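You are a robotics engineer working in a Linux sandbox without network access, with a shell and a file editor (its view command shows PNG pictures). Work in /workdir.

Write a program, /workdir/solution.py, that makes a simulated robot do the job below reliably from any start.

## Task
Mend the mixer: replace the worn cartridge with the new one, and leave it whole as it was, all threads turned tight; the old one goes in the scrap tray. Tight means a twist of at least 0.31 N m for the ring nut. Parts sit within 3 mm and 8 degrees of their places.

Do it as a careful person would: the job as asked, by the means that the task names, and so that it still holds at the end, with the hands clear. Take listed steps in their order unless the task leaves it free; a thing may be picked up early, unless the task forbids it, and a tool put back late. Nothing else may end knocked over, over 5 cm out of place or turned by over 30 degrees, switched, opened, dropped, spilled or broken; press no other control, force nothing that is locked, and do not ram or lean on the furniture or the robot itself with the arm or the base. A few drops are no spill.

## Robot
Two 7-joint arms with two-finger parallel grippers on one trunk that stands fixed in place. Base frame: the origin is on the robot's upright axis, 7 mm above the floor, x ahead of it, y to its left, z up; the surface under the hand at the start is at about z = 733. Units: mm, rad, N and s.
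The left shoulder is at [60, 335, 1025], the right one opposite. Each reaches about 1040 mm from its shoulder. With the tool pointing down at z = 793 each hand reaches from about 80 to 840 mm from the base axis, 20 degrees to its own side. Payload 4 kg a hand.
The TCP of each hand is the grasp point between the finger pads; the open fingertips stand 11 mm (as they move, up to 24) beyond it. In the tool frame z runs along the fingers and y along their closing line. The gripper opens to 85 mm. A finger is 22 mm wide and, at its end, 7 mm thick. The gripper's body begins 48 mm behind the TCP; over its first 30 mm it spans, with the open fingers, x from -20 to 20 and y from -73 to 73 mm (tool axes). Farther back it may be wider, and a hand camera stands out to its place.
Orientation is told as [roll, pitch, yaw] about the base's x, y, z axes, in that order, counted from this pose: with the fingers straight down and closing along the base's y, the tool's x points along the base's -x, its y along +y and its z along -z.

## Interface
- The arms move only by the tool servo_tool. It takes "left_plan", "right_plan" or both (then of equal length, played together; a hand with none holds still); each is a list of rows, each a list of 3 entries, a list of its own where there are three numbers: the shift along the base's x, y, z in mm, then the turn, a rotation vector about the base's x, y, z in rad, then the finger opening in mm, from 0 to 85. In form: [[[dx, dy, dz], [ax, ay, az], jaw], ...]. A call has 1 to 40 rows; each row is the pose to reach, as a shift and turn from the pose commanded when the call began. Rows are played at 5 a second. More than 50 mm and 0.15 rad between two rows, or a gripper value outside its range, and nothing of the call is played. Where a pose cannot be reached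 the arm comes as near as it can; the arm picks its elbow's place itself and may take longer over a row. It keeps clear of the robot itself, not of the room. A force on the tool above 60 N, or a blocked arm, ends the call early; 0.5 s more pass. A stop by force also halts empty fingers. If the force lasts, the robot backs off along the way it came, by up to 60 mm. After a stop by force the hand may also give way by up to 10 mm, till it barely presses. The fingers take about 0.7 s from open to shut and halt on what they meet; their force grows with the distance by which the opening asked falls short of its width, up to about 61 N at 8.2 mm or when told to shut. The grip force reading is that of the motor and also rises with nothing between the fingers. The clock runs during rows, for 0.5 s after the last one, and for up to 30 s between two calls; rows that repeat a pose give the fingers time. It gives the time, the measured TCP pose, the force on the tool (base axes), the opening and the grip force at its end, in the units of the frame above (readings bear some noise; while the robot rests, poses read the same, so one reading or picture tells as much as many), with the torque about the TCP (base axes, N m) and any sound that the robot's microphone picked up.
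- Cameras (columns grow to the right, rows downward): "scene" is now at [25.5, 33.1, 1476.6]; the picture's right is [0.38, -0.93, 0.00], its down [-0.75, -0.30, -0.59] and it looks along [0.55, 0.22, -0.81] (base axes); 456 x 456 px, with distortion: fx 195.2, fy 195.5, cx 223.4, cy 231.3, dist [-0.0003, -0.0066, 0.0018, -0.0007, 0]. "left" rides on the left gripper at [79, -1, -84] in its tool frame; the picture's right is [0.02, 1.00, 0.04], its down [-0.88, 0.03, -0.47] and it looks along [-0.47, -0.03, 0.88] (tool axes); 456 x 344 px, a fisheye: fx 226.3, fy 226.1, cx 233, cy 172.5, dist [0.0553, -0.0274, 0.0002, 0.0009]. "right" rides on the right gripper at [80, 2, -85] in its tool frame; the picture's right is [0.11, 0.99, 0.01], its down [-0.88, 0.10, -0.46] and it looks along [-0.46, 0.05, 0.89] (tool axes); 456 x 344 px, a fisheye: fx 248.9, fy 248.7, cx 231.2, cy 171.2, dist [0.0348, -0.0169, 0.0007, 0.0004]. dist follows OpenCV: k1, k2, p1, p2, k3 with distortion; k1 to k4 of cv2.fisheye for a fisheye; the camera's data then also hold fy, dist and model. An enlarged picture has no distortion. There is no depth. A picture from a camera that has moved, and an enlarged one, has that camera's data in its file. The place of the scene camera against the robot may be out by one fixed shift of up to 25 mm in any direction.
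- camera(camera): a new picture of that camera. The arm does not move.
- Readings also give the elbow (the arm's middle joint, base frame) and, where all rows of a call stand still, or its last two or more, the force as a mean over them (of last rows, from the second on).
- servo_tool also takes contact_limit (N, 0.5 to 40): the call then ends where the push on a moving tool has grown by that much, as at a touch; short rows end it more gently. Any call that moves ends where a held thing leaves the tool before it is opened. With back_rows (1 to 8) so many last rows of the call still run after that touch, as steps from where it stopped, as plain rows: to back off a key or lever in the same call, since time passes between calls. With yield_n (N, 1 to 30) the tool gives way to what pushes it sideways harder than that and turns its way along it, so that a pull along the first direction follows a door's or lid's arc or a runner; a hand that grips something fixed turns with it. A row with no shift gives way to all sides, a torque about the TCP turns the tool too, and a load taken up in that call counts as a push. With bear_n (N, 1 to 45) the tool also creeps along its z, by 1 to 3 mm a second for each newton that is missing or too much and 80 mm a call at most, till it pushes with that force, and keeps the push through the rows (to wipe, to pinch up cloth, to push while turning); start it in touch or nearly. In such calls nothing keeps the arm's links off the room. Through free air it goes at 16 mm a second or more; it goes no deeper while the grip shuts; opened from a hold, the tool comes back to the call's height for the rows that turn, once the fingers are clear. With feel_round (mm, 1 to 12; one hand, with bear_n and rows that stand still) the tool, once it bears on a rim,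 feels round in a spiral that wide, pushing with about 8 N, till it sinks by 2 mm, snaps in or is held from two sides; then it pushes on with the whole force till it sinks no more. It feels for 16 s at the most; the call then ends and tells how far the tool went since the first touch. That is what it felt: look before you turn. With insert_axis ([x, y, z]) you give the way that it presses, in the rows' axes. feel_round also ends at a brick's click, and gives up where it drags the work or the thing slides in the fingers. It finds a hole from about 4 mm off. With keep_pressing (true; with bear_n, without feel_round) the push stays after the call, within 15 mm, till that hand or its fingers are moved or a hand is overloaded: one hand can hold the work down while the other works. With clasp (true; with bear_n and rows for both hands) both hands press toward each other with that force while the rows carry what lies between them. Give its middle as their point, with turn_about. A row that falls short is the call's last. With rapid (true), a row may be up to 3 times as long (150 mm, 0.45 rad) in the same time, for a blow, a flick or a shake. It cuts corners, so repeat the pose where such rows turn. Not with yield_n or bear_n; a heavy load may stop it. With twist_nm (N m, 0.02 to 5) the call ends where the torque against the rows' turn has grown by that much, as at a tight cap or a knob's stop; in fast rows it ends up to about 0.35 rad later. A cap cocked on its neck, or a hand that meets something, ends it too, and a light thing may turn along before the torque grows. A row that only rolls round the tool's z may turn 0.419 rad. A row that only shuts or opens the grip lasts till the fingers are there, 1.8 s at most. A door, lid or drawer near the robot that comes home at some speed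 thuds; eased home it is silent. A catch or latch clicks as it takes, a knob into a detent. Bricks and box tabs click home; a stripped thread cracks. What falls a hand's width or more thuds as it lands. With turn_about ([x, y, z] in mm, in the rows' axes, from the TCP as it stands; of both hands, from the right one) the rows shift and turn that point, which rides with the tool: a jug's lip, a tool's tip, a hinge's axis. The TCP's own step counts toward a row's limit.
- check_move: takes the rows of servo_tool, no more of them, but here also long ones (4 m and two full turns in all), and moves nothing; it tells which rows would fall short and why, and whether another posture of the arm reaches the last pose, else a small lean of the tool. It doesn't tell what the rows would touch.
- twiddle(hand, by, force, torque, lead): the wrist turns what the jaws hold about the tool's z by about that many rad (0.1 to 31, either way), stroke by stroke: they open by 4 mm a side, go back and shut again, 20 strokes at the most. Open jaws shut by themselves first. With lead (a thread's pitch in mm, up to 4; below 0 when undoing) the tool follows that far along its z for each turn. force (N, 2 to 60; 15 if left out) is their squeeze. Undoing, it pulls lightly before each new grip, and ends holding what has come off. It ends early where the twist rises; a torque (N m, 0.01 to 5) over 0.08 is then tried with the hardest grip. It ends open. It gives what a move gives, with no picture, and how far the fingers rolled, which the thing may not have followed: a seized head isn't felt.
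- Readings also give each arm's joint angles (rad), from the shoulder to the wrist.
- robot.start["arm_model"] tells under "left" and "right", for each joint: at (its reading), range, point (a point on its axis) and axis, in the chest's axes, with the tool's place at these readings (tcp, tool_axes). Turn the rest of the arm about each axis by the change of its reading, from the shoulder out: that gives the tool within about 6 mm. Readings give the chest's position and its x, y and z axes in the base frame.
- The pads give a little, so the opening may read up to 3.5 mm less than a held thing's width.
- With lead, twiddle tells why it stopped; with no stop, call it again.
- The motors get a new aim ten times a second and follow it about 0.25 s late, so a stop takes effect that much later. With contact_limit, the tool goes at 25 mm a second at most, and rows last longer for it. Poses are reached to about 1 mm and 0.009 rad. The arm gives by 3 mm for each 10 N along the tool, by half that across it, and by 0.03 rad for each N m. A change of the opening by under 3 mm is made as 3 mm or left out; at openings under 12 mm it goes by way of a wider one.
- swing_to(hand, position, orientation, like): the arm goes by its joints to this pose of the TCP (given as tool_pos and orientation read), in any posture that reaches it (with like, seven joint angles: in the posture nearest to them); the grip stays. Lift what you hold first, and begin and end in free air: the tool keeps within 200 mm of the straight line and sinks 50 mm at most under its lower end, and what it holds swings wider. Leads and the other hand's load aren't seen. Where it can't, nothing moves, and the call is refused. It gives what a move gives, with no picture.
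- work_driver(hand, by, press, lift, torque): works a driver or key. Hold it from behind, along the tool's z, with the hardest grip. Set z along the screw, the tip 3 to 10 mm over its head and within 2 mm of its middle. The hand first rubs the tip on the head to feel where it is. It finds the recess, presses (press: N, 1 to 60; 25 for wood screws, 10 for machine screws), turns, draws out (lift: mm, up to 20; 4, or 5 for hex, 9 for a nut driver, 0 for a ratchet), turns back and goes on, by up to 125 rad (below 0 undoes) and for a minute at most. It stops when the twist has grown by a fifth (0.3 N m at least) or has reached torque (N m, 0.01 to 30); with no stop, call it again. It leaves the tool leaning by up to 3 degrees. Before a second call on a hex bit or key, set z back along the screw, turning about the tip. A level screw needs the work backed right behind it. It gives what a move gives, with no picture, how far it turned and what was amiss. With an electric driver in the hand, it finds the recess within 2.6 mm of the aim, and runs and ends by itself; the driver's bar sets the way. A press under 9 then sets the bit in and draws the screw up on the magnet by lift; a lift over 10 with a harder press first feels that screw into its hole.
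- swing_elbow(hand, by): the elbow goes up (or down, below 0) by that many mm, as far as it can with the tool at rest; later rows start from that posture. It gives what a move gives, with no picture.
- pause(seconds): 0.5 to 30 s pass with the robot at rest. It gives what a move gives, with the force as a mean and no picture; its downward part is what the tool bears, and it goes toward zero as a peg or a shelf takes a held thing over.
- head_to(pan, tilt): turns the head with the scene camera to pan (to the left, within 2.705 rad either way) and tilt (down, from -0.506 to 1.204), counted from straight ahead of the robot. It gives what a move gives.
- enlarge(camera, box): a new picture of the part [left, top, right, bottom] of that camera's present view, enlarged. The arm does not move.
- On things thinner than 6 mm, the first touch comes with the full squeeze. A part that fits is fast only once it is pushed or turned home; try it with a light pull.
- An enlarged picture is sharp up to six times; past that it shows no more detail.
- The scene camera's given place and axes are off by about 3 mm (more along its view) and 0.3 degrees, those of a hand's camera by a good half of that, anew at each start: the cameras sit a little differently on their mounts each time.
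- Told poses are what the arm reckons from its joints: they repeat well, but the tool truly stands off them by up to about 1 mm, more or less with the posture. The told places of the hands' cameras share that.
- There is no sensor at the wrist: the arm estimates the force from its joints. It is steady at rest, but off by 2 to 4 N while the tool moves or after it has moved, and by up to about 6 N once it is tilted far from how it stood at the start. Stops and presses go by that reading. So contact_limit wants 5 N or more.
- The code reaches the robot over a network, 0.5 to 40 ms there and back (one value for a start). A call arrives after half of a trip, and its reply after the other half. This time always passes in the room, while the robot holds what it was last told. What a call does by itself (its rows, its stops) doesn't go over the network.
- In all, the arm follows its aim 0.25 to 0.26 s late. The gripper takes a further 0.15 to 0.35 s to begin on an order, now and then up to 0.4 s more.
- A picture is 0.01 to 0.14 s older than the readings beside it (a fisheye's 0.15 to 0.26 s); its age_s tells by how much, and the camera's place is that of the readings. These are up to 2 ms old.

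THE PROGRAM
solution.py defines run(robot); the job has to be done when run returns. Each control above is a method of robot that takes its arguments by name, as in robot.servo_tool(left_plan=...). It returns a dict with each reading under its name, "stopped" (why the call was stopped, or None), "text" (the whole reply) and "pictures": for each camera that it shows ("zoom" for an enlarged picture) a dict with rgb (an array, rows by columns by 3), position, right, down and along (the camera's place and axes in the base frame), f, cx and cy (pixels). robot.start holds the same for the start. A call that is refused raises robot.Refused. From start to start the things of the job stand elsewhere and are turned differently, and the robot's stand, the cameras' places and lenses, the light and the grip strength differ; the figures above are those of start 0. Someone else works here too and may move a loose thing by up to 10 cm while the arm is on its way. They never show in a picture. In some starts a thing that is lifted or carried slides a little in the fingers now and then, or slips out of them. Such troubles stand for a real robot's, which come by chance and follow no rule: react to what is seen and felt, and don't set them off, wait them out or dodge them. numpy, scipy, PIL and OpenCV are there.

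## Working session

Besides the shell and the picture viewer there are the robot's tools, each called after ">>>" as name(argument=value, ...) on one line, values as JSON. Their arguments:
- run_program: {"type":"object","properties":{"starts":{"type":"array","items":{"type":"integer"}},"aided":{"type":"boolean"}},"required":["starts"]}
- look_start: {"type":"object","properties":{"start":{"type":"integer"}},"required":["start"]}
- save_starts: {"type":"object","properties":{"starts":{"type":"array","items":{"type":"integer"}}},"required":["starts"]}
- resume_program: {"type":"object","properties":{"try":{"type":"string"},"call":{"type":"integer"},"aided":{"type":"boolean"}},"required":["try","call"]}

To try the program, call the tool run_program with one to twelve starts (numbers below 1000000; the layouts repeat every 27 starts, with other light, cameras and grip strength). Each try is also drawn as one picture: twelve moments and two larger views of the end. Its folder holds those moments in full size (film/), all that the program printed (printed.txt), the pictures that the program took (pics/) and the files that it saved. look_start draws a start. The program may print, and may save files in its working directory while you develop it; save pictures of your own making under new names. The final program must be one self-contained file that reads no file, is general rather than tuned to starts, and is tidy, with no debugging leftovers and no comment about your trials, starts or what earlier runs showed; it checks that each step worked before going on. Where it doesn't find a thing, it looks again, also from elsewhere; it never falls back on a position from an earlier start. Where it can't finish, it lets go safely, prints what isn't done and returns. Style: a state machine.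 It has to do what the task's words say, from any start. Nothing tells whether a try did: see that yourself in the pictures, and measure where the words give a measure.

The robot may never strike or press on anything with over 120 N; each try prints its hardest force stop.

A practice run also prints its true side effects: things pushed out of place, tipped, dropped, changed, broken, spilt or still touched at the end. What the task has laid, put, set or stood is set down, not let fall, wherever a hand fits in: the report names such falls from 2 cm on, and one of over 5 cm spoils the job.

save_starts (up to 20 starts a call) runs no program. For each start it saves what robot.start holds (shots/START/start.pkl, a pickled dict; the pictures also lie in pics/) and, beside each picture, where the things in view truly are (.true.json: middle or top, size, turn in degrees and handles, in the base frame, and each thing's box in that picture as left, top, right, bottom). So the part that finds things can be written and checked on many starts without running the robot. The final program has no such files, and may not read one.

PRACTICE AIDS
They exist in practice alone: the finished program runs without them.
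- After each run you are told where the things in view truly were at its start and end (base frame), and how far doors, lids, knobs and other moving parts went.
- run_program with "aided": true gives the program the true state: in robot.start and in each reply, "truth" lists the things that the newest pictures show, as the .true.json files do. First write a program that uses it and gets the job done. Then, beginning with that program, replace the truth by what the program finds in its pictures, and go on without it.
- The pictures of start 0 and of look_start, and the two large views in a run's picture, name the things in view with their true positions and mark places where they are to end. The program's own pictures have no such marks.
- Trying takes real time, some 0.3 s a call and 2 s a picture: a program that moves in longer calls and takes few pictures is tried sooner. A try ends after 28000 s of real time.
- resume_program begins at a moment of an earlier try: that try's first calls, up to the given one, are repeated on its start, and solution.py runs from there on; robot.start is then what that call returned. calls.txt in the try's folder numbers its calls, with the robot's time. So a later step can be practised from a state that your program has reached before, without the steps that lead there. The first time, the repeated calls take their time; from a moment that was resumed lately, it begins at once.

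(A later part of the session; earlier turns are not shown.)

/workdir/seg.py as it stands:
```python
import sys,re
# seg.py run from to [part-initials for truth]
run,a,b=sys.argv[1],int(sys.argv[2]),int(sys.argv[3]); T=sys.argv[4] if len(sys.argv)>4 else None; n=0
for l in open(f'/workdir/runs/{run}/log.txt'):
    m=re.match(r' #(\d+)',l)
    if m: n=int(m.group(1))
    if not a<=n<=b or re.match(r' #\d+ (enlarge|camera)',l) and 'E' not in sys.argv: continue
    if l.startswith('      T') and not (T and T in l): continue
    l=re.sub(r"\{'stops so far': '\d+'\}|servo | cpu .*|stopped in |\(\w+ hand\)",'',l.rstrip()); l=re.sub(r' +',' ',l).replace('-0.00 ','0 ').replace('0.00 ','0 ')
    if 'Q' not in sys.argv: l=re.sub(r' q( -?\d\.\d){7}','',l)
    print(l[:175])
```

```bash
cd /workdir && python seg.py 035_start142 416 446 "T worn" Q | grep -v "likelier" | cut -c1-175;  python seg.py 035_start142 486 514 "T worn" Q | grep -v "likelier\|T worn" | cut -c1-175
```

```text
 #416 r t757.9 3x[0.7 -0.1 3.0|0 -0.01 -0.00|0] -> 659.6 -328.7 884.8 | -0.003 0.593 -2.775 F 3.1 -0.5 -30.9 Tz -0.09 gap 23.1 q -0.3 0.6 -0.2 1.8 -0.6 0.3 1.1
 #417 r t759.0 3x[0.6 -0.1 3.0|0 -0.01 0.00|0] -> 659.6 -328.7 884.8 | -0.005 0.591 -2.775 F 4.0 -1.3 -31.9 Tz -0.23 gap 23.1 q -0.3 0.6 -0.2 1.8 -0.6 0.3 1.1
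 #418 r t760.5 4x[-4.4 0.7 -29.3|0 0.03 0.00|0] -> 659.3 -328.6 884.9 | -0.002 0.597 -2.773 F -2.7 0.0 -6.8 Tz -0.43 gap 23.1 q -0.3 0.6 -0.3 1.8 -0.6 0.2 1.1
 T worn cartridge [670.0, -326.0, 859.0] -83.0 1 [821.0, 896.0]
 #419 swing r t765.0 -> 659.5 -328.9 884.8 | -0.009 0.600 -2.777 F -3.9 -2.3 -3.1 Tz 0.02 gap 23.1 q 0.6 1.1 1.5 1.9 -1.8 1.4 1.6
 #420 r t766.1 3x[-0.8 -0.5 3.0|0 0 -0.00|0] -> 659.5 -328.8 884.8 | -0.007 0.600 -2.777 F 0.1 -2.7 -8.1 Tz -0.2 gap 23.1 q 0.6 1.1 1.5 1.9 -1.8 1.4 1.6
 #421 r t767.2 3x[0.0 -0.5 3.0|0 0 0.00|0] -> 659.6 -328.5 884.9 | 0.000 0.595 -2.773 F 0.0 -2.7 -13.1 Tz -0.01 gap 23.1 q 0.6 1.1 1.5 1.9 -1.8 1.4 1.6
 #422 r t768.3 3x[0.0 -0.5 3.0|0 0 0.00|0] -> 659.6 -328.4 885.0 | 0.000 0.594 -2.772 F 2.1 -1.1 -17.6 Tz -0.32 gap 23.1 q 0.6 1.1 1.5 1.9 -1.7 1.4 1.6
 #423 r t769.5 3x[0.4 -0.2 3.0|0 0 -0.00|0] -> 659.5 -328.3 885.0 | 0.003 0.594 -2.770 F 3.4 -1.9 -21.9 Tz -0.16 gap 23.1 q 0.6 1.1 1.5 1.9 -1.7 1.4 1.6
 #424 r t770.6 3x[0.7 -0.4 3.0|0 0 -0.00|0] -> 659.6 -328.3 885.0 | 0.003 0.594 -2.770 F -1.2 1.8 -29.9 Tz -0.15 gap 23.1 q 0.6 1.1 1.5 1.9 -1.8 1.4 1.6
 #425 r t771.7 3x[-0.2 0.4 3.0|0 0 -0.00|0] -> 659.7 -328.5 885.1 | -0.002 0.592 -2.772 F -1.1 1.2 -34.1 Tz -0.11 gap 23.1 q 0.6 1.1 1.5 1.9 -1.8 1.4 1.6
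 #426 r t772.8 3x[-0.2 0.2 3.0|0 -0.01 -0.00|0] -> 659.8 -328.4 885.1 | 0.000 0.588 -2.770 F 0.5 0.8 -36.9 Tz -0.14 gap 23.1 q 0.6 1.1 1.5 1.9 -1.7 1.4 1.6
 T worn cartridge [670.0, -326.0, 859.0] -83.0 1 [822.0, 896.0]
 #427 r t774.0 3x[0.1 0.2 3.0|0 -0.01 -0.00|0] -> 659.4 -328.5 885.5 | 0.005 0.599 -2.770 F 0.7 1.9 -37.1 Tz -0.03 gap 23.1 q 0.7 1.1 1.5 1.9 -1.8 1.4 1.6
 T worn cartridge [670.0, -326.0, 859.0] -83.0 1 [822.0, 897.0]
 #428 r t775.1 3x[0.1 0.4 3.0|0 0 0.00|0] -> 659.4 -328.4 885.9 | 0.005 0.595 -2.770 F 1.5 1.3 -37.4 Tz -0.18 gap 23.1 q 0.7 1.1 1.5 1.9 -1.8 1.4 1.6
 T worn cartridge [670.0, -326.0, 860.0] -83.0 1 [823.0, 897.0]
 #429 r t776.2 3x[0.3 0.3 3.0|0 0 0.00|0] -> 659.3 -328.5 886.6 | 0.003 0.595 -2.768 F 2.3 1.6 -39.1 Tz -0.17 gap 23.1 q 0.6 1.1 1.5 1.9 -1.8 1.4 1.6
 T worn cartridge [670.0, -326.0, 860.0] -83.0 1 [823.0, 898.0]
 #430 r t777.4 3x[0.5 0.3 3.0|0 0 -0.00|0] -> 659.5 -328.4 887.1 | 0.002 0.590 -2.771 F 1.1 1.1 -39.6 Tz -0.02 gap 23.1 q 0.6 1.1 1.5 1.9 -1.7 1.4 1.6
 T worn cartridge [670.0, -326.0, 861.0] -83.0 1 [824.0, 898.0]
 #431 pause r t782.9 -> 659.6 -328.3 887.2 | 0.000 0.588 -2.773 F 1.3 1.3 -39.7 Tz -0.06 gap 23.1 q 0.7 1.1 1.5 1.9 -1.7 1.4 1.6
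 #432 pause r t788.4 -> 659.6 -328.4 887.3 | 0.000 0.588 -2.773 F 1.2 1.3 -39.7 Tz -0.08 gap 23.1 q 0.7 1.1 1.5 1.9 -1.7 1.4 1.6
 #433 pause r t793.9 -> 659.6 -328.4 887.4 | 0.000 0.588 -2.775 F 1.0 1.3 -39.7 Tz -0.1 gap 23.1 q 0.7 1.1 1.5 1.9 -1.7 1.4 1.6
 #434 pause r t799.5 -> 659.5 -328.4 887.5 | 0.000 0.588 -2.775 F 0.9 1.2 -39.6 Tz -0.1 gap 23.1 q 0.7 1.1 1.5 1.9 -1.7 1.4 1.6
 T worn cartridge [670.0, -326.0, 861.0] -83.0 1 [824.0, 899.0]
 #435 pause r t805.0 -> 659.5 -328.4 887.6 | 0.000 0.586 -2.775 F 0.7 1.2 -39.4 Tz -0.11 gap 23.1 q 0.7 1.1 1.5 1.9 -1.7 1.4 1.6
 #436 pause r t810.5 -> 659.5 -328.4 887.7 | 0.000 0.586 -2.777 F 0.5 1.2 -39.6 Tz -0.15 gap 23.1 q 0.7 1.1 1.5 1.9 -1.7 1.4 1.6
 #437 r t811.8 4x[-1.0 0.7 -30.1|-0.01 0.03 0.01|0] -> 659.1 -328.9 887.5 | -0.004 0.595 -2.777 F -7.7 0.7 -9.6 Tz -0.43 gap 23.1 q 0.6 1.1 1.5 1.9 -1.7 1.4 1.6
 T worn cartridge [669.0, -326.0, 862.0] -83.0 1 [824.0, 899.0]
 #438 swing r t814.7 -> 659.2 -328.7 887.6 | -0.004 0.599 -2.779 F -4.9 2.2 -7.2 Tz -0.08 gap 23.1 q 0.2 0.6 0.5 1.8 -1.3 0.6 1.6
 T worn cartridge [670.0, -326.0, 862.0] -83.0 1 [824.0, 899.0]
PRINT Setback in LIFT: the worn cartridge sits too tight for this grip
== recover worn cartridge call 438 t 814.7
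 #439 r t816.6 2x[0.0 0.0 0.0|0 0 0.00|40] -> 659.5 -328.8 888.0 | -0.005 0.597 -2.780 F 0.6 1.2 -0.7 Tz 0.03 gap 39.9 q 0.2 0.6 0.5 1.8 -1.3 0.6 1.6
 #440 r t818.1 5x[0.0 0.0 46.0|0 0 0.00|40] -> 659.7 -328.1 934.1 | 0.000 0.602 -2.768 F -0.1 1.6 0.2 Tz -0.15 gap 39.9 q 0.2 0.5 0.6 1.8 -1.1 0.6 1.4
== take_off worn cartridge call 440 t 818.1
 #442 r t820.5 3x[0.0 0.0 12.0|0 0 0.00|40] -> 659.5 -327.9 946.0 | 0.002 0.602 -2.768 F 0.0 1.9 -0.4 Tz -0.26 gap 39.9 q 0.2 0.5 0.6 1.8 -1.1 0.7 1.4
 #443 r t822.3 5x[-4.1 -1.6 -0.1|0.11 -0.28 -0.00|40] -> 655.5 -329.4 945.4 | -0.002 0.900 -2.777 F -0.3 1.4 -0.7 Tz -0.07 gap 39.9 q 0.1 0.5 0.4 2.1 -1.9 0.7 2.3
 #444 r t823.6 4x[-0.1 -0.2 -19.9|0 0 0.00|40] -> 655.5 -329.6 925.6 | -0.003 0.899 -2.778 F 0.2 2.3 -1.3 Tz -0.01 gap 39.9 q 0.1 0.6 0.4 2.1 -2.0 0.7 2.3
 fit see_mixer sup 0.54 d [ 0.32 -0.29 0.64] deg [ 0.34 0.06 -0.08] at [ 670.23 -324.37 746.47] yaw -84.0
 #446 r t825.7 3x[0.3 -0.2 -5.0|0 0 -0.01|40] -> 656.0 -330.7 920.6 | -0.002 0.899 -2.777 F 0.1 2.9 -1.2 Tz -0.1 gap 39.9 q 0.1 0.6 0.4 2.1 -2.0 0.7 2.4
 #486 r t883.6 3x[0.7 -0.2 3.0|0 -0.01 0.00|0] -> 655.6 -329.2 885.0 | 0.002 0.894 -2.793 F 2.3 0.0 -32.1 Tz -0.18 gap 23.1 q 0.1 0.7 0.4 2.1 -2.1 0.8 2.5
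 #487 r t884.7 3x[0.5 0.0 3.0|0 0 0.00|0] -> 655.6 -329.3 885.1 | -0.003 0.895 -2.796 F 4.0 0.9 -33.6 Tz -0.27 gap 23.1 q 0.1 0.7 0.4 2.1 -2.1 0.8 2.5
 #488 r t885.9 3x[0.8 0.2 3.0|0 0 0.00|0] -> 655.7 -329.4 885.2 | -0.009 0.894 -2.801 F 3.6 0.0 -32.8 Tz -0.24 gap 23.1 q 0.1 0.7 0.4 2.1 -2.1 0.8 2.5
 #489 r t887.4 5x[-2.9 -1.0 -31.9|-0.01 0.04 -0.00|0] -> 655.5 -329.7 885.4 | -0.007 0.897 -2.799 F -7.4 0.4 -7.9 Tz 0.09 gap 23.1 q 0.1 0.7 0.4 2.1 -2.1 0.8 2.5
 #490 swing r t889.4 -> 655.7 -329.9 885.4 | -0.012 0.897 -2.801 F -6.8 -0.8 -8.0 Tz -0.47 gap 23.1 q 0.5 0.9 1.1 2.1 -2.1 1.2 2.2
 #491 r t890.5 3x[-1.4 -0.2 3.0|0 0 -0.00|0] -> 655.6 -329.7 885.5 | -0.004 0.897 -2.796 F 0.3 0.5 -13.6 Tz -0.51 gap 23.1 q 0.5 0.9 1.1 2.1 -2.1 1.2 2.2
 #492 r t891.7 3x[0.1 0.1 3.0|0 0 -0.00|0] -> 655.6 -329.5 885.5 | 0.000 0.895 -2.793 F -1.6 1.2 -17.5 Tz -0.13 gap 23.1 q 0.5 0.9 1.1 2.1 -2.1 1.2 2.2
 #493 r t892.8 3x[-0.3 0.2 3.0|0 0 -0.00|0] -> 655.5 -329.4 885.6 | 0.005 0.897 -2.788 F 2.5 1.9 -22.5 Tz -0.12 gap 23.1 q 0.5 0.9 1.1 2.1 -2.1 1.2 2.2
 #494 r t893.9 3x[0.5 0.4 3.0|0 0 -0.00|0] -> 655.6 -329.3 885.7 | 0.007 0.896 -2.787 F -0.7 1.5 -27.9 Tz -0.13 gap 23.1 q 0.5 0.9 1.1 2.1 -2.1 1.2 2.2
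 #495 r t895.1 3x[-0.1 0.3 3.0|0 0 -0.00|0] -> 655.6 -329.3 885.7 | 0.007 0.894 -2.787 F 3.0 0.9 -33.2 Tz -0.1 gap 23.1 q 0.5 0.9 1.1 2.1 -2.1 1.2 2.2
 #496 r t896.2 3x[0.6 0.2 3.0|0 0 -0.00|0] -> 656.2 -329.1 886.0 | 0.002 0.890 -2.793 F 2.6 -0.5 -35.8 Tz 0.06 gap 23.1 q 0.5 0.9 1.1 2.1 -2.1 1.2 2.2
 #497 r t897.3 3x[0.5 -0.1 3.0|0 -0.01 0.00|0] -> 656.1 -329.0 886.1 | 0.007 0.890 -2.791 F 3.2 -0.2 -36.8 Tz -0.17 gap 23.1 q 0.5 0.9 1.1 2.1 -2.1 1.2 2.2
 #498 r t898.4 3x[0.6 -0.0 3.0|0.01 -0.01 0.00|0] -> 655.9 -329.3 886.2 | -0.002 0.895 -2.795 F 3.6 0.8 -36.9 Tz -0.19 gap 23.1 q 0.5 0.9 1.1 2.1 -2.1 1.2 2.2
 #499 r t899.6 3x[0.7 0.2 3.0|0 0 -0.00|0] -> 656.1 -329.3 886.4 | -0.004 0.892 -2.796 F 2.9 0.7 -35.7 Tz -0.13 gap 23.1 q 0.5 0.9 1.1 2.1 -2.1 1.2 2.2
 #500 r t900.7 3x[0.6 0.1 3.0|0 -0.01 -0.00|0] -> 656.0 -329.2 886.5 | 0.000 0.892 -2.792 F 3.9 1.1 -37.8 Tz -0.25 gap 23.1 q 0.5 0.9 1.1 2.1 -2.1 1.2 2.2
 #501 r t901.8 3x[0.8 0.2 3.0|0 -0.01 -0.00|0] -> 655.5 -329.0 886.6 | 0.005 0.894 -2.785 F 3.7 0.5 -36.5 Tz 0.08 gap 23.1 q 0.5 0.9 1.1 2.1 -2.1 1.2 2.2
 #502 pause r t907.3 -> 655.6 -329.0 886.7 | 0.003 0.890 -2.787 F 4.2 0.2 -36.7 Tz -0.02 gap 23.1 q 0.5 0.9 1.1 2.1 -2.1 1.2 2.2
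 #503 pause r t912.9 -> 655.5 -329.0 886.8 | 0.003 0.890 -2.787 F 4.1 0.2 -36.7 Tz -0.05 gap 23.1 q 0.5 0.9 1.1 2.1 -2.1 1.2 2.2
 #504 pause r t918.4 -> 655.4 -329.0 886.9 | 0.004 0.890 -2.789 F 4.0 0.2 -36.7 Tz -0.07 gap 23.1 q 0.5 0.9 1.1 2.1 -2.1 1.2 2.2
 #505 pause r t923.9 -> 655.4 -329.0 887.0 | 0.004 0.890 -2.789 F 3.9 0.1 -36.7 Tz -0.08 gap 23.1 q 0.5 0.9 1.1 2.1 -2.1 1.2 2.2
 #506 pause r t929.5 -> 655.3 -329.0 887.1 | 0.004 0.890 -2.789 F 3.8 0.0 -36.7 Tz -0.09 gap 23.1 q 0.5 0.9 1.1 2.1 -2.1 1.2 2.2
 #507 pause r t935.0 -> 655.2 -329.1 887.2 | 0.004 0.890 -2.789 F 3.7 0.1 -36.7 Tz -0.11 gap 23.1 q 0.5 0.9 1.1 2.1 -2.1 1.2 2.2
 #508 pause r t940.5 -> 655.2 -329.1 887.3 | 0.004 0.890 -2.789 F 3.7 0.1 -36.6 Tz -0.16 gap 23.1 q 0.5 0.9 1.1 2.1 -2.1 1.2 2.2
 #509 pause r t946.0 -> 655.1 -329.1 887.3 | 0.003 0.888 -2.789 F 3.8 0.0 -36.6 Tz -0.11 gap 23.1 q 0.5 0.9 1.1 2.1 -2.1 1.2 2.1
 #510 pause r t951.5 -> 655.1 -329.1 887.4 | 0.003 0.888 -2.791 F 3.9 -0.1 -36.5 Tz -0.13 gap 23.1 q 0.5 0.9 1.1 2.1 -2.1 1.2 2.1
 #511 pause r t957.1 -> 655.1 -329.1 887.5 | 0.001 0.888 -2.791 F 3.9 -0.2 -36.6 Tz -0.13 gap 23.1 q 0.5 0.9 1.1 2.1 -2.1 1.2 2.1
 #512 pause r t962.6 -> 655.1 -329.2 887.6 | 0.001 0.888 -2.791 F 3.9 -0.3 -36.5 Tz -0.14 gap 23.1 q 0.5 0.9 1.1 2.1 -2.1 1.2 2.1
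 #513 pause r t968.1 -> 655.1 -329.2 887.7 | 0.001 0.888 -2.791 F 4.0 -0.4 -36.6 Tz -0.12 gap 23.1 q 0.5 0.9 1.1 2.1 -2.1 1.2 2.1
 #514 r t969.5 4x[-3.2 -1.2 -30.5|-0.02 0.04 0.00|0] -> 655.0 -329.4 887.7 | -0.004 0.892 -2.794 F -8.9 2.5 -8.4 Tz 0.17 gap 23.1 q 0.5 0.9 1.1 2.1 -2.1 1.2 2.2
```

```bash
cd /workdir; ls; wc -l dev/src/*.py
```

```text
__pycache__
after.py
build.sh
dev
ed.py
hands.py
lg.sh
mont.py
pics
pulls.py
runs
sb.sh
seg.py
shots
slips.py
solution.py
start0
story.py
tmp
tq.sh
yaws.py
  128 dev/src/a_base.py
  133 dev/src/b_view.py
  260 dev/src/c_solid.py
  146 dev/src/d_things.py
  252 dev/src/e_arm.py
  319 dev/src/f_bench.py
  231 dev/src/g_plan.py
  577 dev/src/h_job.py
 2046 total
```

```bash
cd /workdir; sed -n 1,620p dev/src/h_job.py
```

```text
# ---------------------------------------------------------------- the job

class State(Enum):
    PREPARE = auto()
    SURVEY = auto()
    MEASURE = auto()
    CHOOSE = auto()
    TAKE_OFF = auto()
    UNSCREW = auto()
    PICK_UP = auto()
    LIFT = auto()
    HAND_OVER = auto()
    SEPARATE = auto()
    PARK = auto()
    SCRAP = auto()
    FIT = auto()
    SCREW = auto()
    SNAP = auto()
    WIGGLE = auto()
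    LET_GO = auto()
    RECOVER = auto()
    FIND = auto()
    INSPECT = auto()
    GIVE_UP = auto()
    WITHDRAW = auto()
    END = auto()


class Repair:
    """The state machine. Each state is the method of its name and returns the next state."""

    SETBACKS, ROUNDS = 10, 50       # borne in one errand
    PITCH = 1.5
    TIGHT, AMPLE = 0.36, 0.6        # twist that the ring nut must be felt to take, and that aimed at

    def __init__(self, robot):
        self.robot = robot
        self.arms = [Arm(robot, side) for side in ("left", "right")]
        self.bench = bench = Bench()
        self.planner = Planner(bench, self.arms)
        covers = [bench.lever, bench.ring, bench.dome, bench.nut]
        self.errands = [*((part, Place.TABLE) for part in covers), (bench.worn, Place.TRAY),
                        *((part, Place.MIXER) for part in [bench.new, *reversed(covers)])]
        self.grip = self.first_grip = None      # as it is now, and as the part was taken
        self.surveyed = False
        self.setbacks = self.rounds = 0

    def run(self):
        state = State.PREPARE
        while state is not State.END:
            try:
                state = getattr(self, state.name.lower())()
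            except (Setback, self.robot.Refused) as trouble:
                print(f"Setback in {state.name}: {trouble}")
                state = self.after_setback(state)
        for part, place in self.errands:
            print(f"Not done: putting the {part.name} {place.value} (now {part.place.value}).")
        if not self.errands:
            print("The mixer is mended and the worn cartridge is in the scrap tray.")

    def after_setback(self, state):
        self.setbacks += 1
        if state in (State.GIVE_UP, State.WITHDRAW):
            return State.WITHDRAW if state is State.GIVE_UP else State.END
        if state is State.HAND_OVER:
            return State.SEPARATE
        if self.setbacks > self.SETBACKS:
            return State.GIVE_UP
        return State.RECOVER if self.surveyed else State.SURVEY

    @property
    def part(self):
        return self.errands[0][0]

    @property
    def home(self):
        """Where the present part is to be at the end."""
        return Place.TRAY if self.part is self.bench.worn else Place.MIXER

    @property
    def span(self):
        """The radius that a picture of the present part has to take in."""
        return 80 if self.part is self.bench.lever else 50

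    @property
    def other_arm(self):
        return next(arm for arm in self.arms if arm is not self.arm)

    def errand_done(self):
        part, place = self.errands.pop(0)
        print(f"The {part.name} is {place.value}.")
        self.setbacks = self.rounds = 0
        return State.CHOOSE

    # states

    def prepare(self):
        for arm in self.arms:
            if arm.gap < 84:
                arm.set_jaw(85)
            arm.calibrate()
        for arm in self.arms:
            arm.move(tool_pose((470, arm.pose[1, 3], 1100), heading(arm.pose), 0.4))
        return State.SURVEY

    def survey(self):
        bench, views, tray_seen = self.bench, [], False
        for _, view in self.lookouts():
            views.append(view)
            if len(views) > 1 and bench.find_mixer(views):
                break
        else:
            raise Setback("the mixer is not found")
        for arm, view in self.lookouts():
            views.append(view)
            tray_seen = tray_seen or bench.find_tray(view, amid=0.4)
            if bench.new.place is Place.UNKNOWN:
                bench.find_part(bench.new, arm, view)
            if tray_seen and bench.new.place is Place.TABLE:
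                overhead = islice(self.lookouts(bench.mixer[:2, 3]), 3)
                bench.chart(views + [view for _, view in overhead])
                return State.MEASURE
        raise Setback(f"the {'new cartridge' if tray_seen else 'scrap tray'} is not found")

    def measure(self):
        self.bench.measure_mixer(self.side_views(apply(self.bench.mixer, 100 * UP), 100, 0, 90))
        self.surveyed = True
        return State.CHOOSE

    def choose(self):
        if not self.errands:
            return State.WITHDRAW
        self.rounds += 1
        if self.rounds > self.ROUNDS:
            return State.GIVE_UP
        if self.part.place is Place.MIXER:
            return State.TAKE_OFF
        if self.part.place is Place.UNKNOWN:
            return State.FIND
        if self.part.place is self.errands[0][1]:
            return self.errand_done()
        if self.part.place is Place.TABLE:
            return State.PICK_UP
        if self.errands[0][1] is Place.TABLE or not self.deliverable():
            return State.HAND_OVER if self.part.fallen and not covers_top(self.grip) else State.PARK
        return State.SCRAP if self.home is Place.TRAY else State.FIT

    def take_off(self):
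        bench, part = self.bench, self.part
        arm, grip = self.planner.handling(part, Place.MIXER, part.tug)
        self.travel(arm, shift(z=part.lift) @ bench.seat(part) @ grip, self.planner.opening(part))
        if not bench.see_mounted(part, self.mixer_view(), bench.FAIR_FIT):
            raise Setback(f"the {part.name} is not seen on the mixer")
        tool = upright(part.pose[:3, 3], heading(part.pose)) @ grip
        self.descend(tool)
        self.take(arm, tool, part.width)
        return State.UNSCREW if part is bench.nut else State.LIFT

    def unscrew(self):
        """Turns the nut back under a light pull until it follows that pull."""
        arm, height, turned = self.arm, self.arm.aim[2, 3], 0.0
        while turned < 8 * math.tau:
            angle = self.planner.stroke(arm, 1)
            before = arm.pose[2, 3]
            if angle and arm.revolve(self.bench.mixer[:3, 3], angle, rise=4.5):
                raise Setback("the ring nut does not turn")
            if arm.pose[2, 3] - before > 2.5:
                arm.slide(shift(z=8) @ arm.aim, 3, contact_limit=Arm.TOUCH)
                if arm.pose[2, 3] - before > 9:
                    return State.LIFT
            turned += max(angle, 0.5)
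            self.regrip(-1, height + min(self.PITCH * turned / math.tau, 5))
        raise Setback("the ring nut does not come off")

    def pick_up(self):
        """Hovers and looks until the part is seen right under the hand, then takes it."""
        part = self.part
        for looks in range(6):
            arm, grip = self.planner.pick(part, self.home)
            hover = self.planner.backed(part.pose @ grip, part.lift)
            if looks and close(arm.aim, hover, 8, 0.35):
                break
            self.travel(arm, hover, self.planner.opening(part))
            self.see_loose(12)
        else:
            raise Setback(f"the {part.name} is not seen the same way twice")
        tool = part.pose @ grip
        self.planner.tried.append(tool)
        for distance in (0.6 * part.lift, 0):
            self.descend(self.planner.backed(tool, distance))
            self.see_loose(2)
        self.take(arm, tool, part.width)
        return State.LIFT

    def lift(self):
        arm, part, start = self.arm, self.part, self.arm.aim
        goal, rise = self.planner.backed(start, part.lift), part.snug + 6
        tight = part.place is Place.MIXER and arm.slide(goal, 5, contact_limit=Arm.TOUCH)
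        if tight and not (arm.pull_up(start, rise)
                          or arm.pull_hard(start, rise, min(30 * self.setbacks, 60))):
            part.tug += 20
            raise Setback(f"the {part.name} sits too tight for this grip")
        arm.slide(goal, 6)
        part.place = Place.HAND
        self.feel_load()
        self.see_load(self.part_view())
        return State.CHOOSE

    def hand_over(self):
        """Rights a part that was picked up lying: the other hand takes it from its top side."""
        giver, taker, part = self.arm, self.other_arm, self.part
        pose, grip = self.planner.meeting(giver, self.grip, part)
        offer, waiting = pose @ self.grip, pose @ grip @ shift(z=-220)
        self.travel(giver, hanging(offer))
        if giver.elbow_inward > 0.2:            # the wrist would meet its end stops
            self.retire(giver)
            self.travel(giver, hanging(offer))
        giver.move(offer)
        self.follow(taker, hanging(waiting), 85)
        taker.move(waiting)
        taker.move(pose @ grip @ shift(z=-50))
        self.bench.see_part(part, taker.zoom(self.bench.centre(part), self.span), 8)
        tool = frame(pose[:3, :3], part.pose[:3, 3]) @ grip
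        taker.move(tool @ shift(z=-45))
        taker.slide(tool, 5, contact_limit=12)
        self.take(taker, tool, part.waist)
        return State.SEPARATE

    def separate(self):
        """Draws the hands apart after a hand-over, done or not, and points their fingers down."""
        empty = self.other_arm
        empty.set_jaw(85)
        level = [arm for arm in (empty, self.arm) if tilt(arm.aim) < 2]
        for arm in level:
            distance, _ = apart(empty.aim, self.arm.aim)
            arm.slide(arm.aim @ shift(z=min(distance - 200, 0)), 20)
        for arm in level:
            arm.slide(hanging(arm.aim), 20)
        self.retire(empty)
        if tilt(self.arm.aim) < 3:
            self.retire(self.arm)
        self.feel_load()
        return State.RECOVER if self.part.fallen else State.PARK

    def park(self):
        self.set_down(self.planner.parking(self.arm, self.grip, self.part, self.home))
        return State.CHOOSE

    def scrap(self):
        bench, part = self.bench, self.part
        self.see_tray(self.destination() @ self.grip)
        self.set_down(self.destination())
        self.see_tray(part.pose @ self.grip)
        if not bench.in_tray(part):
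            raise Setback(f"the {part.name} is not seen in the scrap tray")
        part.place = Place.TRAY
        return self.errand_done()

    def fit(self):
        bench, arm, part = self.bench, self.arm, self.part
        for _ in range(4):
            hover = shift(z=part.lift) @ self.destination() @ self.grip
            self.travel(arm, hover)
            view = self.mixer_view()
            if not self.see_load(view):
                raise Setback(f"the {part.name} is not seen in the fingers")
            bench.see_mixer(view)
            if not self.deliverable():
                return State.CHOOSE
            goal = self.destination() @ self.grip
            if close(shift(z=part.lift) @ goal, hover, 3, 0.1):
                break
        arm.move(shift(z=part.lift - 5) @ goal)
        arm.heard = ""
        if self.press(goal) > part.snug:
            arm.slide(arm.aim, 1, bear_n=10, feel_round=3)
            arm.aim = arm.pose
            goal[:2, 3] = arm.pose[:2, 3]
            if self.press(goal) > part.snug:
                raise Setback(f"the {part.name} catches over its seat")
        if part is bench.nut:
            return State.SCREW
        arm.bear_down(goal, part.push, goal[2, 3] - 4)
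        if part is bench.lever and arm.pose[2, 3] > goal[2, 3] + 5:
            return State.WIGGLE
        return State.SNAP if part is bench.dome and "snap" not in arm.heard else State.LET_GO

    def screw(self):
        """Runs the nut down under a light push, stroke by stroke, until it is tight."""
        arm, centre = self.arm, self.bench.mixer[:3, 3]
        home = (self.bench.seat(self.part) @ self.grip)[2, 3]
        height, turned, stops = arm.pose[2, 3], 0.0, 0
        self.part.place = Place.MIXER
        arm.slide(shift(z=-2) @ arm.aim, 2)
        while turned < 8 * math.tau:
            angle = self.planner.stroke(arm, -1)
            stopped = angle and arm.revolve(centre, angle, rise=-2, twist_nm=self.TIGHT)
            stops = stops + 1 if stopped else 0
            if (stopped or arm.twist > self.TIGHT) and (self.tighten() or stops > 3):
                return State.LET_GO
            turned += max(-angle, 0.5)
            self.regrip(1, max(height - self.PITCH * turned / math.tau, home))
        raise Setback("the ring nut does not come tight")

    def snap(self):
        """Presses the dome home with the fingertips on its top, where they cannot slip."""
        arm, size = self.arm, self.bench.size
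        top = apply(self.bench.seat(self.part), (2 * self.part.middle * size + fingertip(30)) * UP)
        tool = tool_pose(top, heading(arm.aim))
        self.release(Place.MIXER)
        arm.set_jaw(30 * size)
        arm.move(shift(z=15) @ tool)
        self.press(tool)
        arm.bear_down(tool, 50, top[2] - 8)
        if "snap" not in arm.heard and self.setbacks < 2:
            raise Setback(f"the {self.part.name} does not snap home")
        return State.LET_GO

    def wiggle(self):
        """Turns the lever either way until it sinks onto the stem: the cartridge's key has play."""
        arm, part = self.arm, self.part
        for angle in (0.05, -0.05, 0.1, -0.1):
            goal = self.bench.seat(part) @ turn(z=angle) @ self.grip
            arm.move(shift(z=part.snug + 2) @ goal)
            arm.bear_down(goal, part.push, goal[2, 3] - 4)
            if arm.pose[2, 3] < goal[2, 3] + 5:
                return State.LET_GO
        raise Setback("the lever does not go onto the stem")

    def let_go(self):
        self.release(Place.MIXER)
        if not self.bench.see_seated(self.part, self.mixer_view()):
            raise Setback(f"the {self.part.name} is not seen in its seat")
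        return self.errand_done()

    def recover(self):
        if self.part.place is Place.HAND:
            self.arm.set_jaw(self.arm.jaw)
            self.part.pose = self.arm.pose @ inv(self.grip)
            if self.holding():
                self.rise()
                return State.CHOOSE if self.setbacks % 3 else State.PARK
        if self.part.place is Place.MIXER and self.holding():
            self.release(Place.MIXER)
            return State.TAKE_OFF
        self.release(Place.UNKNOWN)
        return State.FIND

    def find(self):
        bench, part = self.bench, self.part
        last = bench.mixer if part.pose is None else part.pose
        if bench.at_mixer(last, 50) and self.setbacks % 4:
            arm, grip = self.planner.handling(part, Place.MIXER)
            self.travel(arm, shift(z=part.lift) @ bench.seat(part) @ grip, 85)
            if bench.see_mounted(part, self.mixer_view()):
                part.place = Place.MIXER
                return State.CHOOSE
        for arm, view in self.lookouts(last[:2, 3]):
            if bench.find_part(part, arm, view):
                return State.INSPECT
        part.pose = None
        bench.ruled_out.clear()
        raise Setback(f"the {part.name} is not found")

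    def inspect(self):
        """Makes sure, from close by, which way up a part lies that has been found again."""
        bench, footing = self.bench, self.bench.footing(self.part)
        views = self.side_views(bench.centre(self.part), 70, 30, self.span)
        if bench.see_stance(self.part, views, footing) < bench.GOOD_FIT:
            bench.ruled_out.append(footing)
            raise Setback(f"the {self.part.name} is not seen from close by")
        bench.ruled_out.clear()
        return State.PICK_UP

    def give_up(self):
        """Puts a held part down: in a free place, or else on whatever is under it."""
        arm = self.arm
        if self.bench.held():
            with suppress(Setback):
                self.rise()
                self.park()
        if self.bench.held() and self.holding():
            table = shift(z=self.bench.level - arm.aim[2, 3]) @ arm.aim
            arm.slide(table, 5, contact_limit=Arm.TOUCH)
        if arm.jaw == 0:
            self.release(Place.UNKNOWN if self.bench.held() else self.part.place)
        return State.WITHDRAW

    def withdraw(self):
        self.retire(self.other_arm)
        self.retire(self.arm)
        return State.END

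    # what the states share

    def retire(self, arm):
        if not arm.resting:
            lack = self.bench.level + 375 - arm.aim[2, 3]
            if lack > 40:
                arm.move(arm.drawn_in(shift(z=lack) @ arm.aim))
            arm.rest()

    def travel(self, arm, goal, opening=None):
        """Takes this arm to the goal, with the other one out of its way."""
        self.arm = arm
        self.retire(self.other_arm)
        self.follow(arm, goal, opening)

    def follow(self, arm, goal, opening):
        """Follows a clear way to the goal, from the arm's rest if its posture does not allow it."""
        corners = [goal]
        arm.jaw = arm.jaw if opening is None else opening
        if not close(arm.aim, goal, 15, 0.3):
            corners = self.planner.route(arm, goal)
            if (arm.contorted and arm.jaw) or not arm.can_follow(corners):
                self.retire(arm)
                self.feel_load()
                corners = self.planner.route(arm, goal)
                if not arm.can_follow(corners):
                    arm.refused.append(goal)
                    raise Setback("the arm cannot follow the way")
        arm.resting = False
        for corner in corners:
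            if not close(arm.aim, corner, 0.5, 0.005):
                arm.move(corner)
                self.feel_load()

    def lookouts(self, near=None):
        """Wide views, and the arm of each: from where the hands are or near, then from all over."""
        spots = list(grid([500, 700], [0, 280, -280, 560, -560]))
        if near is None:
            yield from ((arm, arm.view()) for arm in reversed(self.arms))
        else:
            spots = [near, *sorted(spots, key=lambda spot: norm(spot - near))]
        for x, y in spots:
            arm = self.arm if y * self.arm.outward > -100 else self.arms[int(y < 0)]
            tool = tool_pose((x, y, self.bench.level + 340))
            yaw = arm.bearing(tool) + (1.5 if self.setbacks % 4 < 2 else -1.5)
            self.travel(arm, arm.drawn_in(tool_pose(tool[:3, 3], yaw)), 85)
            yield arm, arm.view()

    def side_views(self, point, height, aside, radius):
        """Close views of the point from two sides, with the hand that high over it and aside."""
        arm, views = self.planner.nearest(point), []
        for tool in self.planner.viewpoints(arm, point, height, aside):
            self.travel(arm, tool, 85)
            views.append(arm.zoom(point, radius))
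        return views

    def mixer_view(self):
        part = self.part
        height = max(part.seat + part.hold, 105) + 18 * (part.place is Place.HAND)
        return self.arm.zoom(apply(self.bench.mixer, height * self.bench.size * UP), 58)

    def part_view(self):
        return self.arm.zoom(self.bench.centre(self.part), self.span)

    def deliverable(self):
        """True if the held part has not slid far, and can be brought home as it is gripped."""
        cost, _ = self.planner.delivery(self.arm, self.grip, self.part, self.home)
        return cost < math.inf and close(self.grip, self.first_grip, 9, 0.5)

    def destination(self):
        """The pose in which the held part can be brought home as it is gripped."""
        _, choice = self.planner.delivery(self.arm, self.grip, self.part, self.home)
        if choice is None:
            raise Setback(f"the {self.part.name} cannot be put {self.home.value} as it is held")
        return choice[0]

    def holding(self):
        return self.arm.jaw == 0 and self.arm.gap > 0.3 * self.part.width

    def feel_load(self):
        """Keeps the pose of a held part up to date, and checks that it is still held."""
        if not self.bench.held():
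            return
        if not self.holding():
            raise Setback(f"the {self.part.name} slipped out of the fingers")
        tips = [(0, side * (self.arm.gap / 2 + 2), fingertip(self.arm.gap)) for side in (-1, 1)]
        while self.bench.body(self.part, inv(self.grip)).distance(tips).max() < 0:
            self.grip = self.grip @ shift(z=-1)     # the fingers are on a thinner piece of it
        self.part.pose = self.arm.pose @ inv(self.grip)

    def see_load(self, view):
        """Looks how the part sits in the fingers. True if it is seen there."""
        seen = self.bench.see_held(self.part, view, self.arm.pose)
        if seen:
            self.grip = inv(self.part.pose) @ self.arm.pose
        return seen

    def see_loose(self, reach):
        if not self.bench.see_part(self.part, self.part_view(), reach):
            raise Setback(f"the {self.part.name} is not seen where it should be")

    def see_tray(self, tool):
        """Looks at the tray from over this tool pose in it, and if need be from higher up."""
        for height in (125, 230):
            self.travel(self.arm, self.arm.drawn_in(tool @ shift(-55, 0, -height)))
            if self.bench.find_tray(self.arm.view(), amid=0.15):
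                return
        raise Setback("the scrap tray is not seen where it was")

    def descend(self, tool):
        arm = self.arm
        arm.move(self.planner.backed(tool, arm.aim[2, 3] - tool[2, 3] - 5))
        if arm.slide(tool, 5, contact_limit=10) and not close(arm.pose, tool, 3, 0.1):
            raise Setback(f"the fingers meet something over the {self.part.name}")

    def grasp(self, arm, width):
        arm.set_jaw(0)
        if not -3 < arm.gap - width * self.bench.size < 2 + 7 * self.part.fallen:
            raise Setback(f"the fingers miss the {self.part.name}")

    def take(self, arm, tool, width):
        self.grasp(arm, width)
        self.arm = arm
        self.grip = self.first_grip = inv(self.part.pose) @ tool

    def regrip(self, direction, height):
        """Lets the nut go, turns the hand back that way and grips again at this height."""
        arm = self.arm
        arm.slide(shift(z=height - arm.aim[2, 3]) @ arm.aim, 5)
        arm.set_jaw(self.part.width * self.bench.size + 12)
        angle = self.planner.stroke(arm, direction)
        if angle:
            arm.revolve(self.bench.mixer[:3, 3], angle, step=0.3, rapid=True)
        self.grasp(arm, self.part.width)

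    def tighten(self):
        """Turns the nut on in small steps, reading the twist at rest. True if it is tight."""
        twists = []
        for _ in range(14):
            self.arm.revolve(self.bench.mixer[:3, 3], -0.035, rest=2)
            twists.append(self.arm.twist)
            peak = np.mean(sorted(twists)[-3:])     # pads that slip give an uneven twist
            if len(twists) >= 3 and not 0.15 < peak < self.AMPLE:
                break
        if peak > self.TIGHT:
            print(f"The ring nut has taken a twist of {peak:.2f} N m.")
        return peak > self.TIGHT

    def press(self, goal):
        """Lowers the hand to the goal until it meets something. Returns how far over it that is."""
        self.arm.slide(shift(z=-6.2) @ goal, 4, contact_limit=Arm.TOUCH)
        short = self.arm.pose[2, 3] - goal[2, 3]
        if self.arm.pose[2, 3] - self.arm.aim[2, 3] > 1:
            self.arm.slide(shift(z=short) @ goal, 5)
        self.feel_load()
        return short

    def rise(self):
        """Lifts the hand clear of where it worked."""
        arm = self.arm
        if arm.aim[2, 3] < self.bench.level + 220:
            arm.slide(arm.drawn_in(self.planner.backed(arm.aim, self.part.lift)), 10)
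            self.feel_load()

    def release(self, place):
        self.arm.set_jaw(max(self.planner.opening(self.part), self.arm.gap + 8 * self.holding()))
        self.part.place = place
        self.rise()

    def set_down(self, pose):
        arm, part = self.arm, self.part
        self.travel(arm, shift(z=25) @ pose @ self.grip)
        seen = self.see_load(self.part_view())
        goal, play = pose @ self.grip, 7 if seen else 20        # unseen, it may have slid far
        arm.move(shift(z=play + 4) @ goal)
        if self.press(goal) > play and self.press(goal) > play:
            raise Setback(f"something is in the way of the {part.name}")
        self.release(Place.TABLE)
        self.see_loose(12)


def run(robot):
    Repair(robot).run()
```

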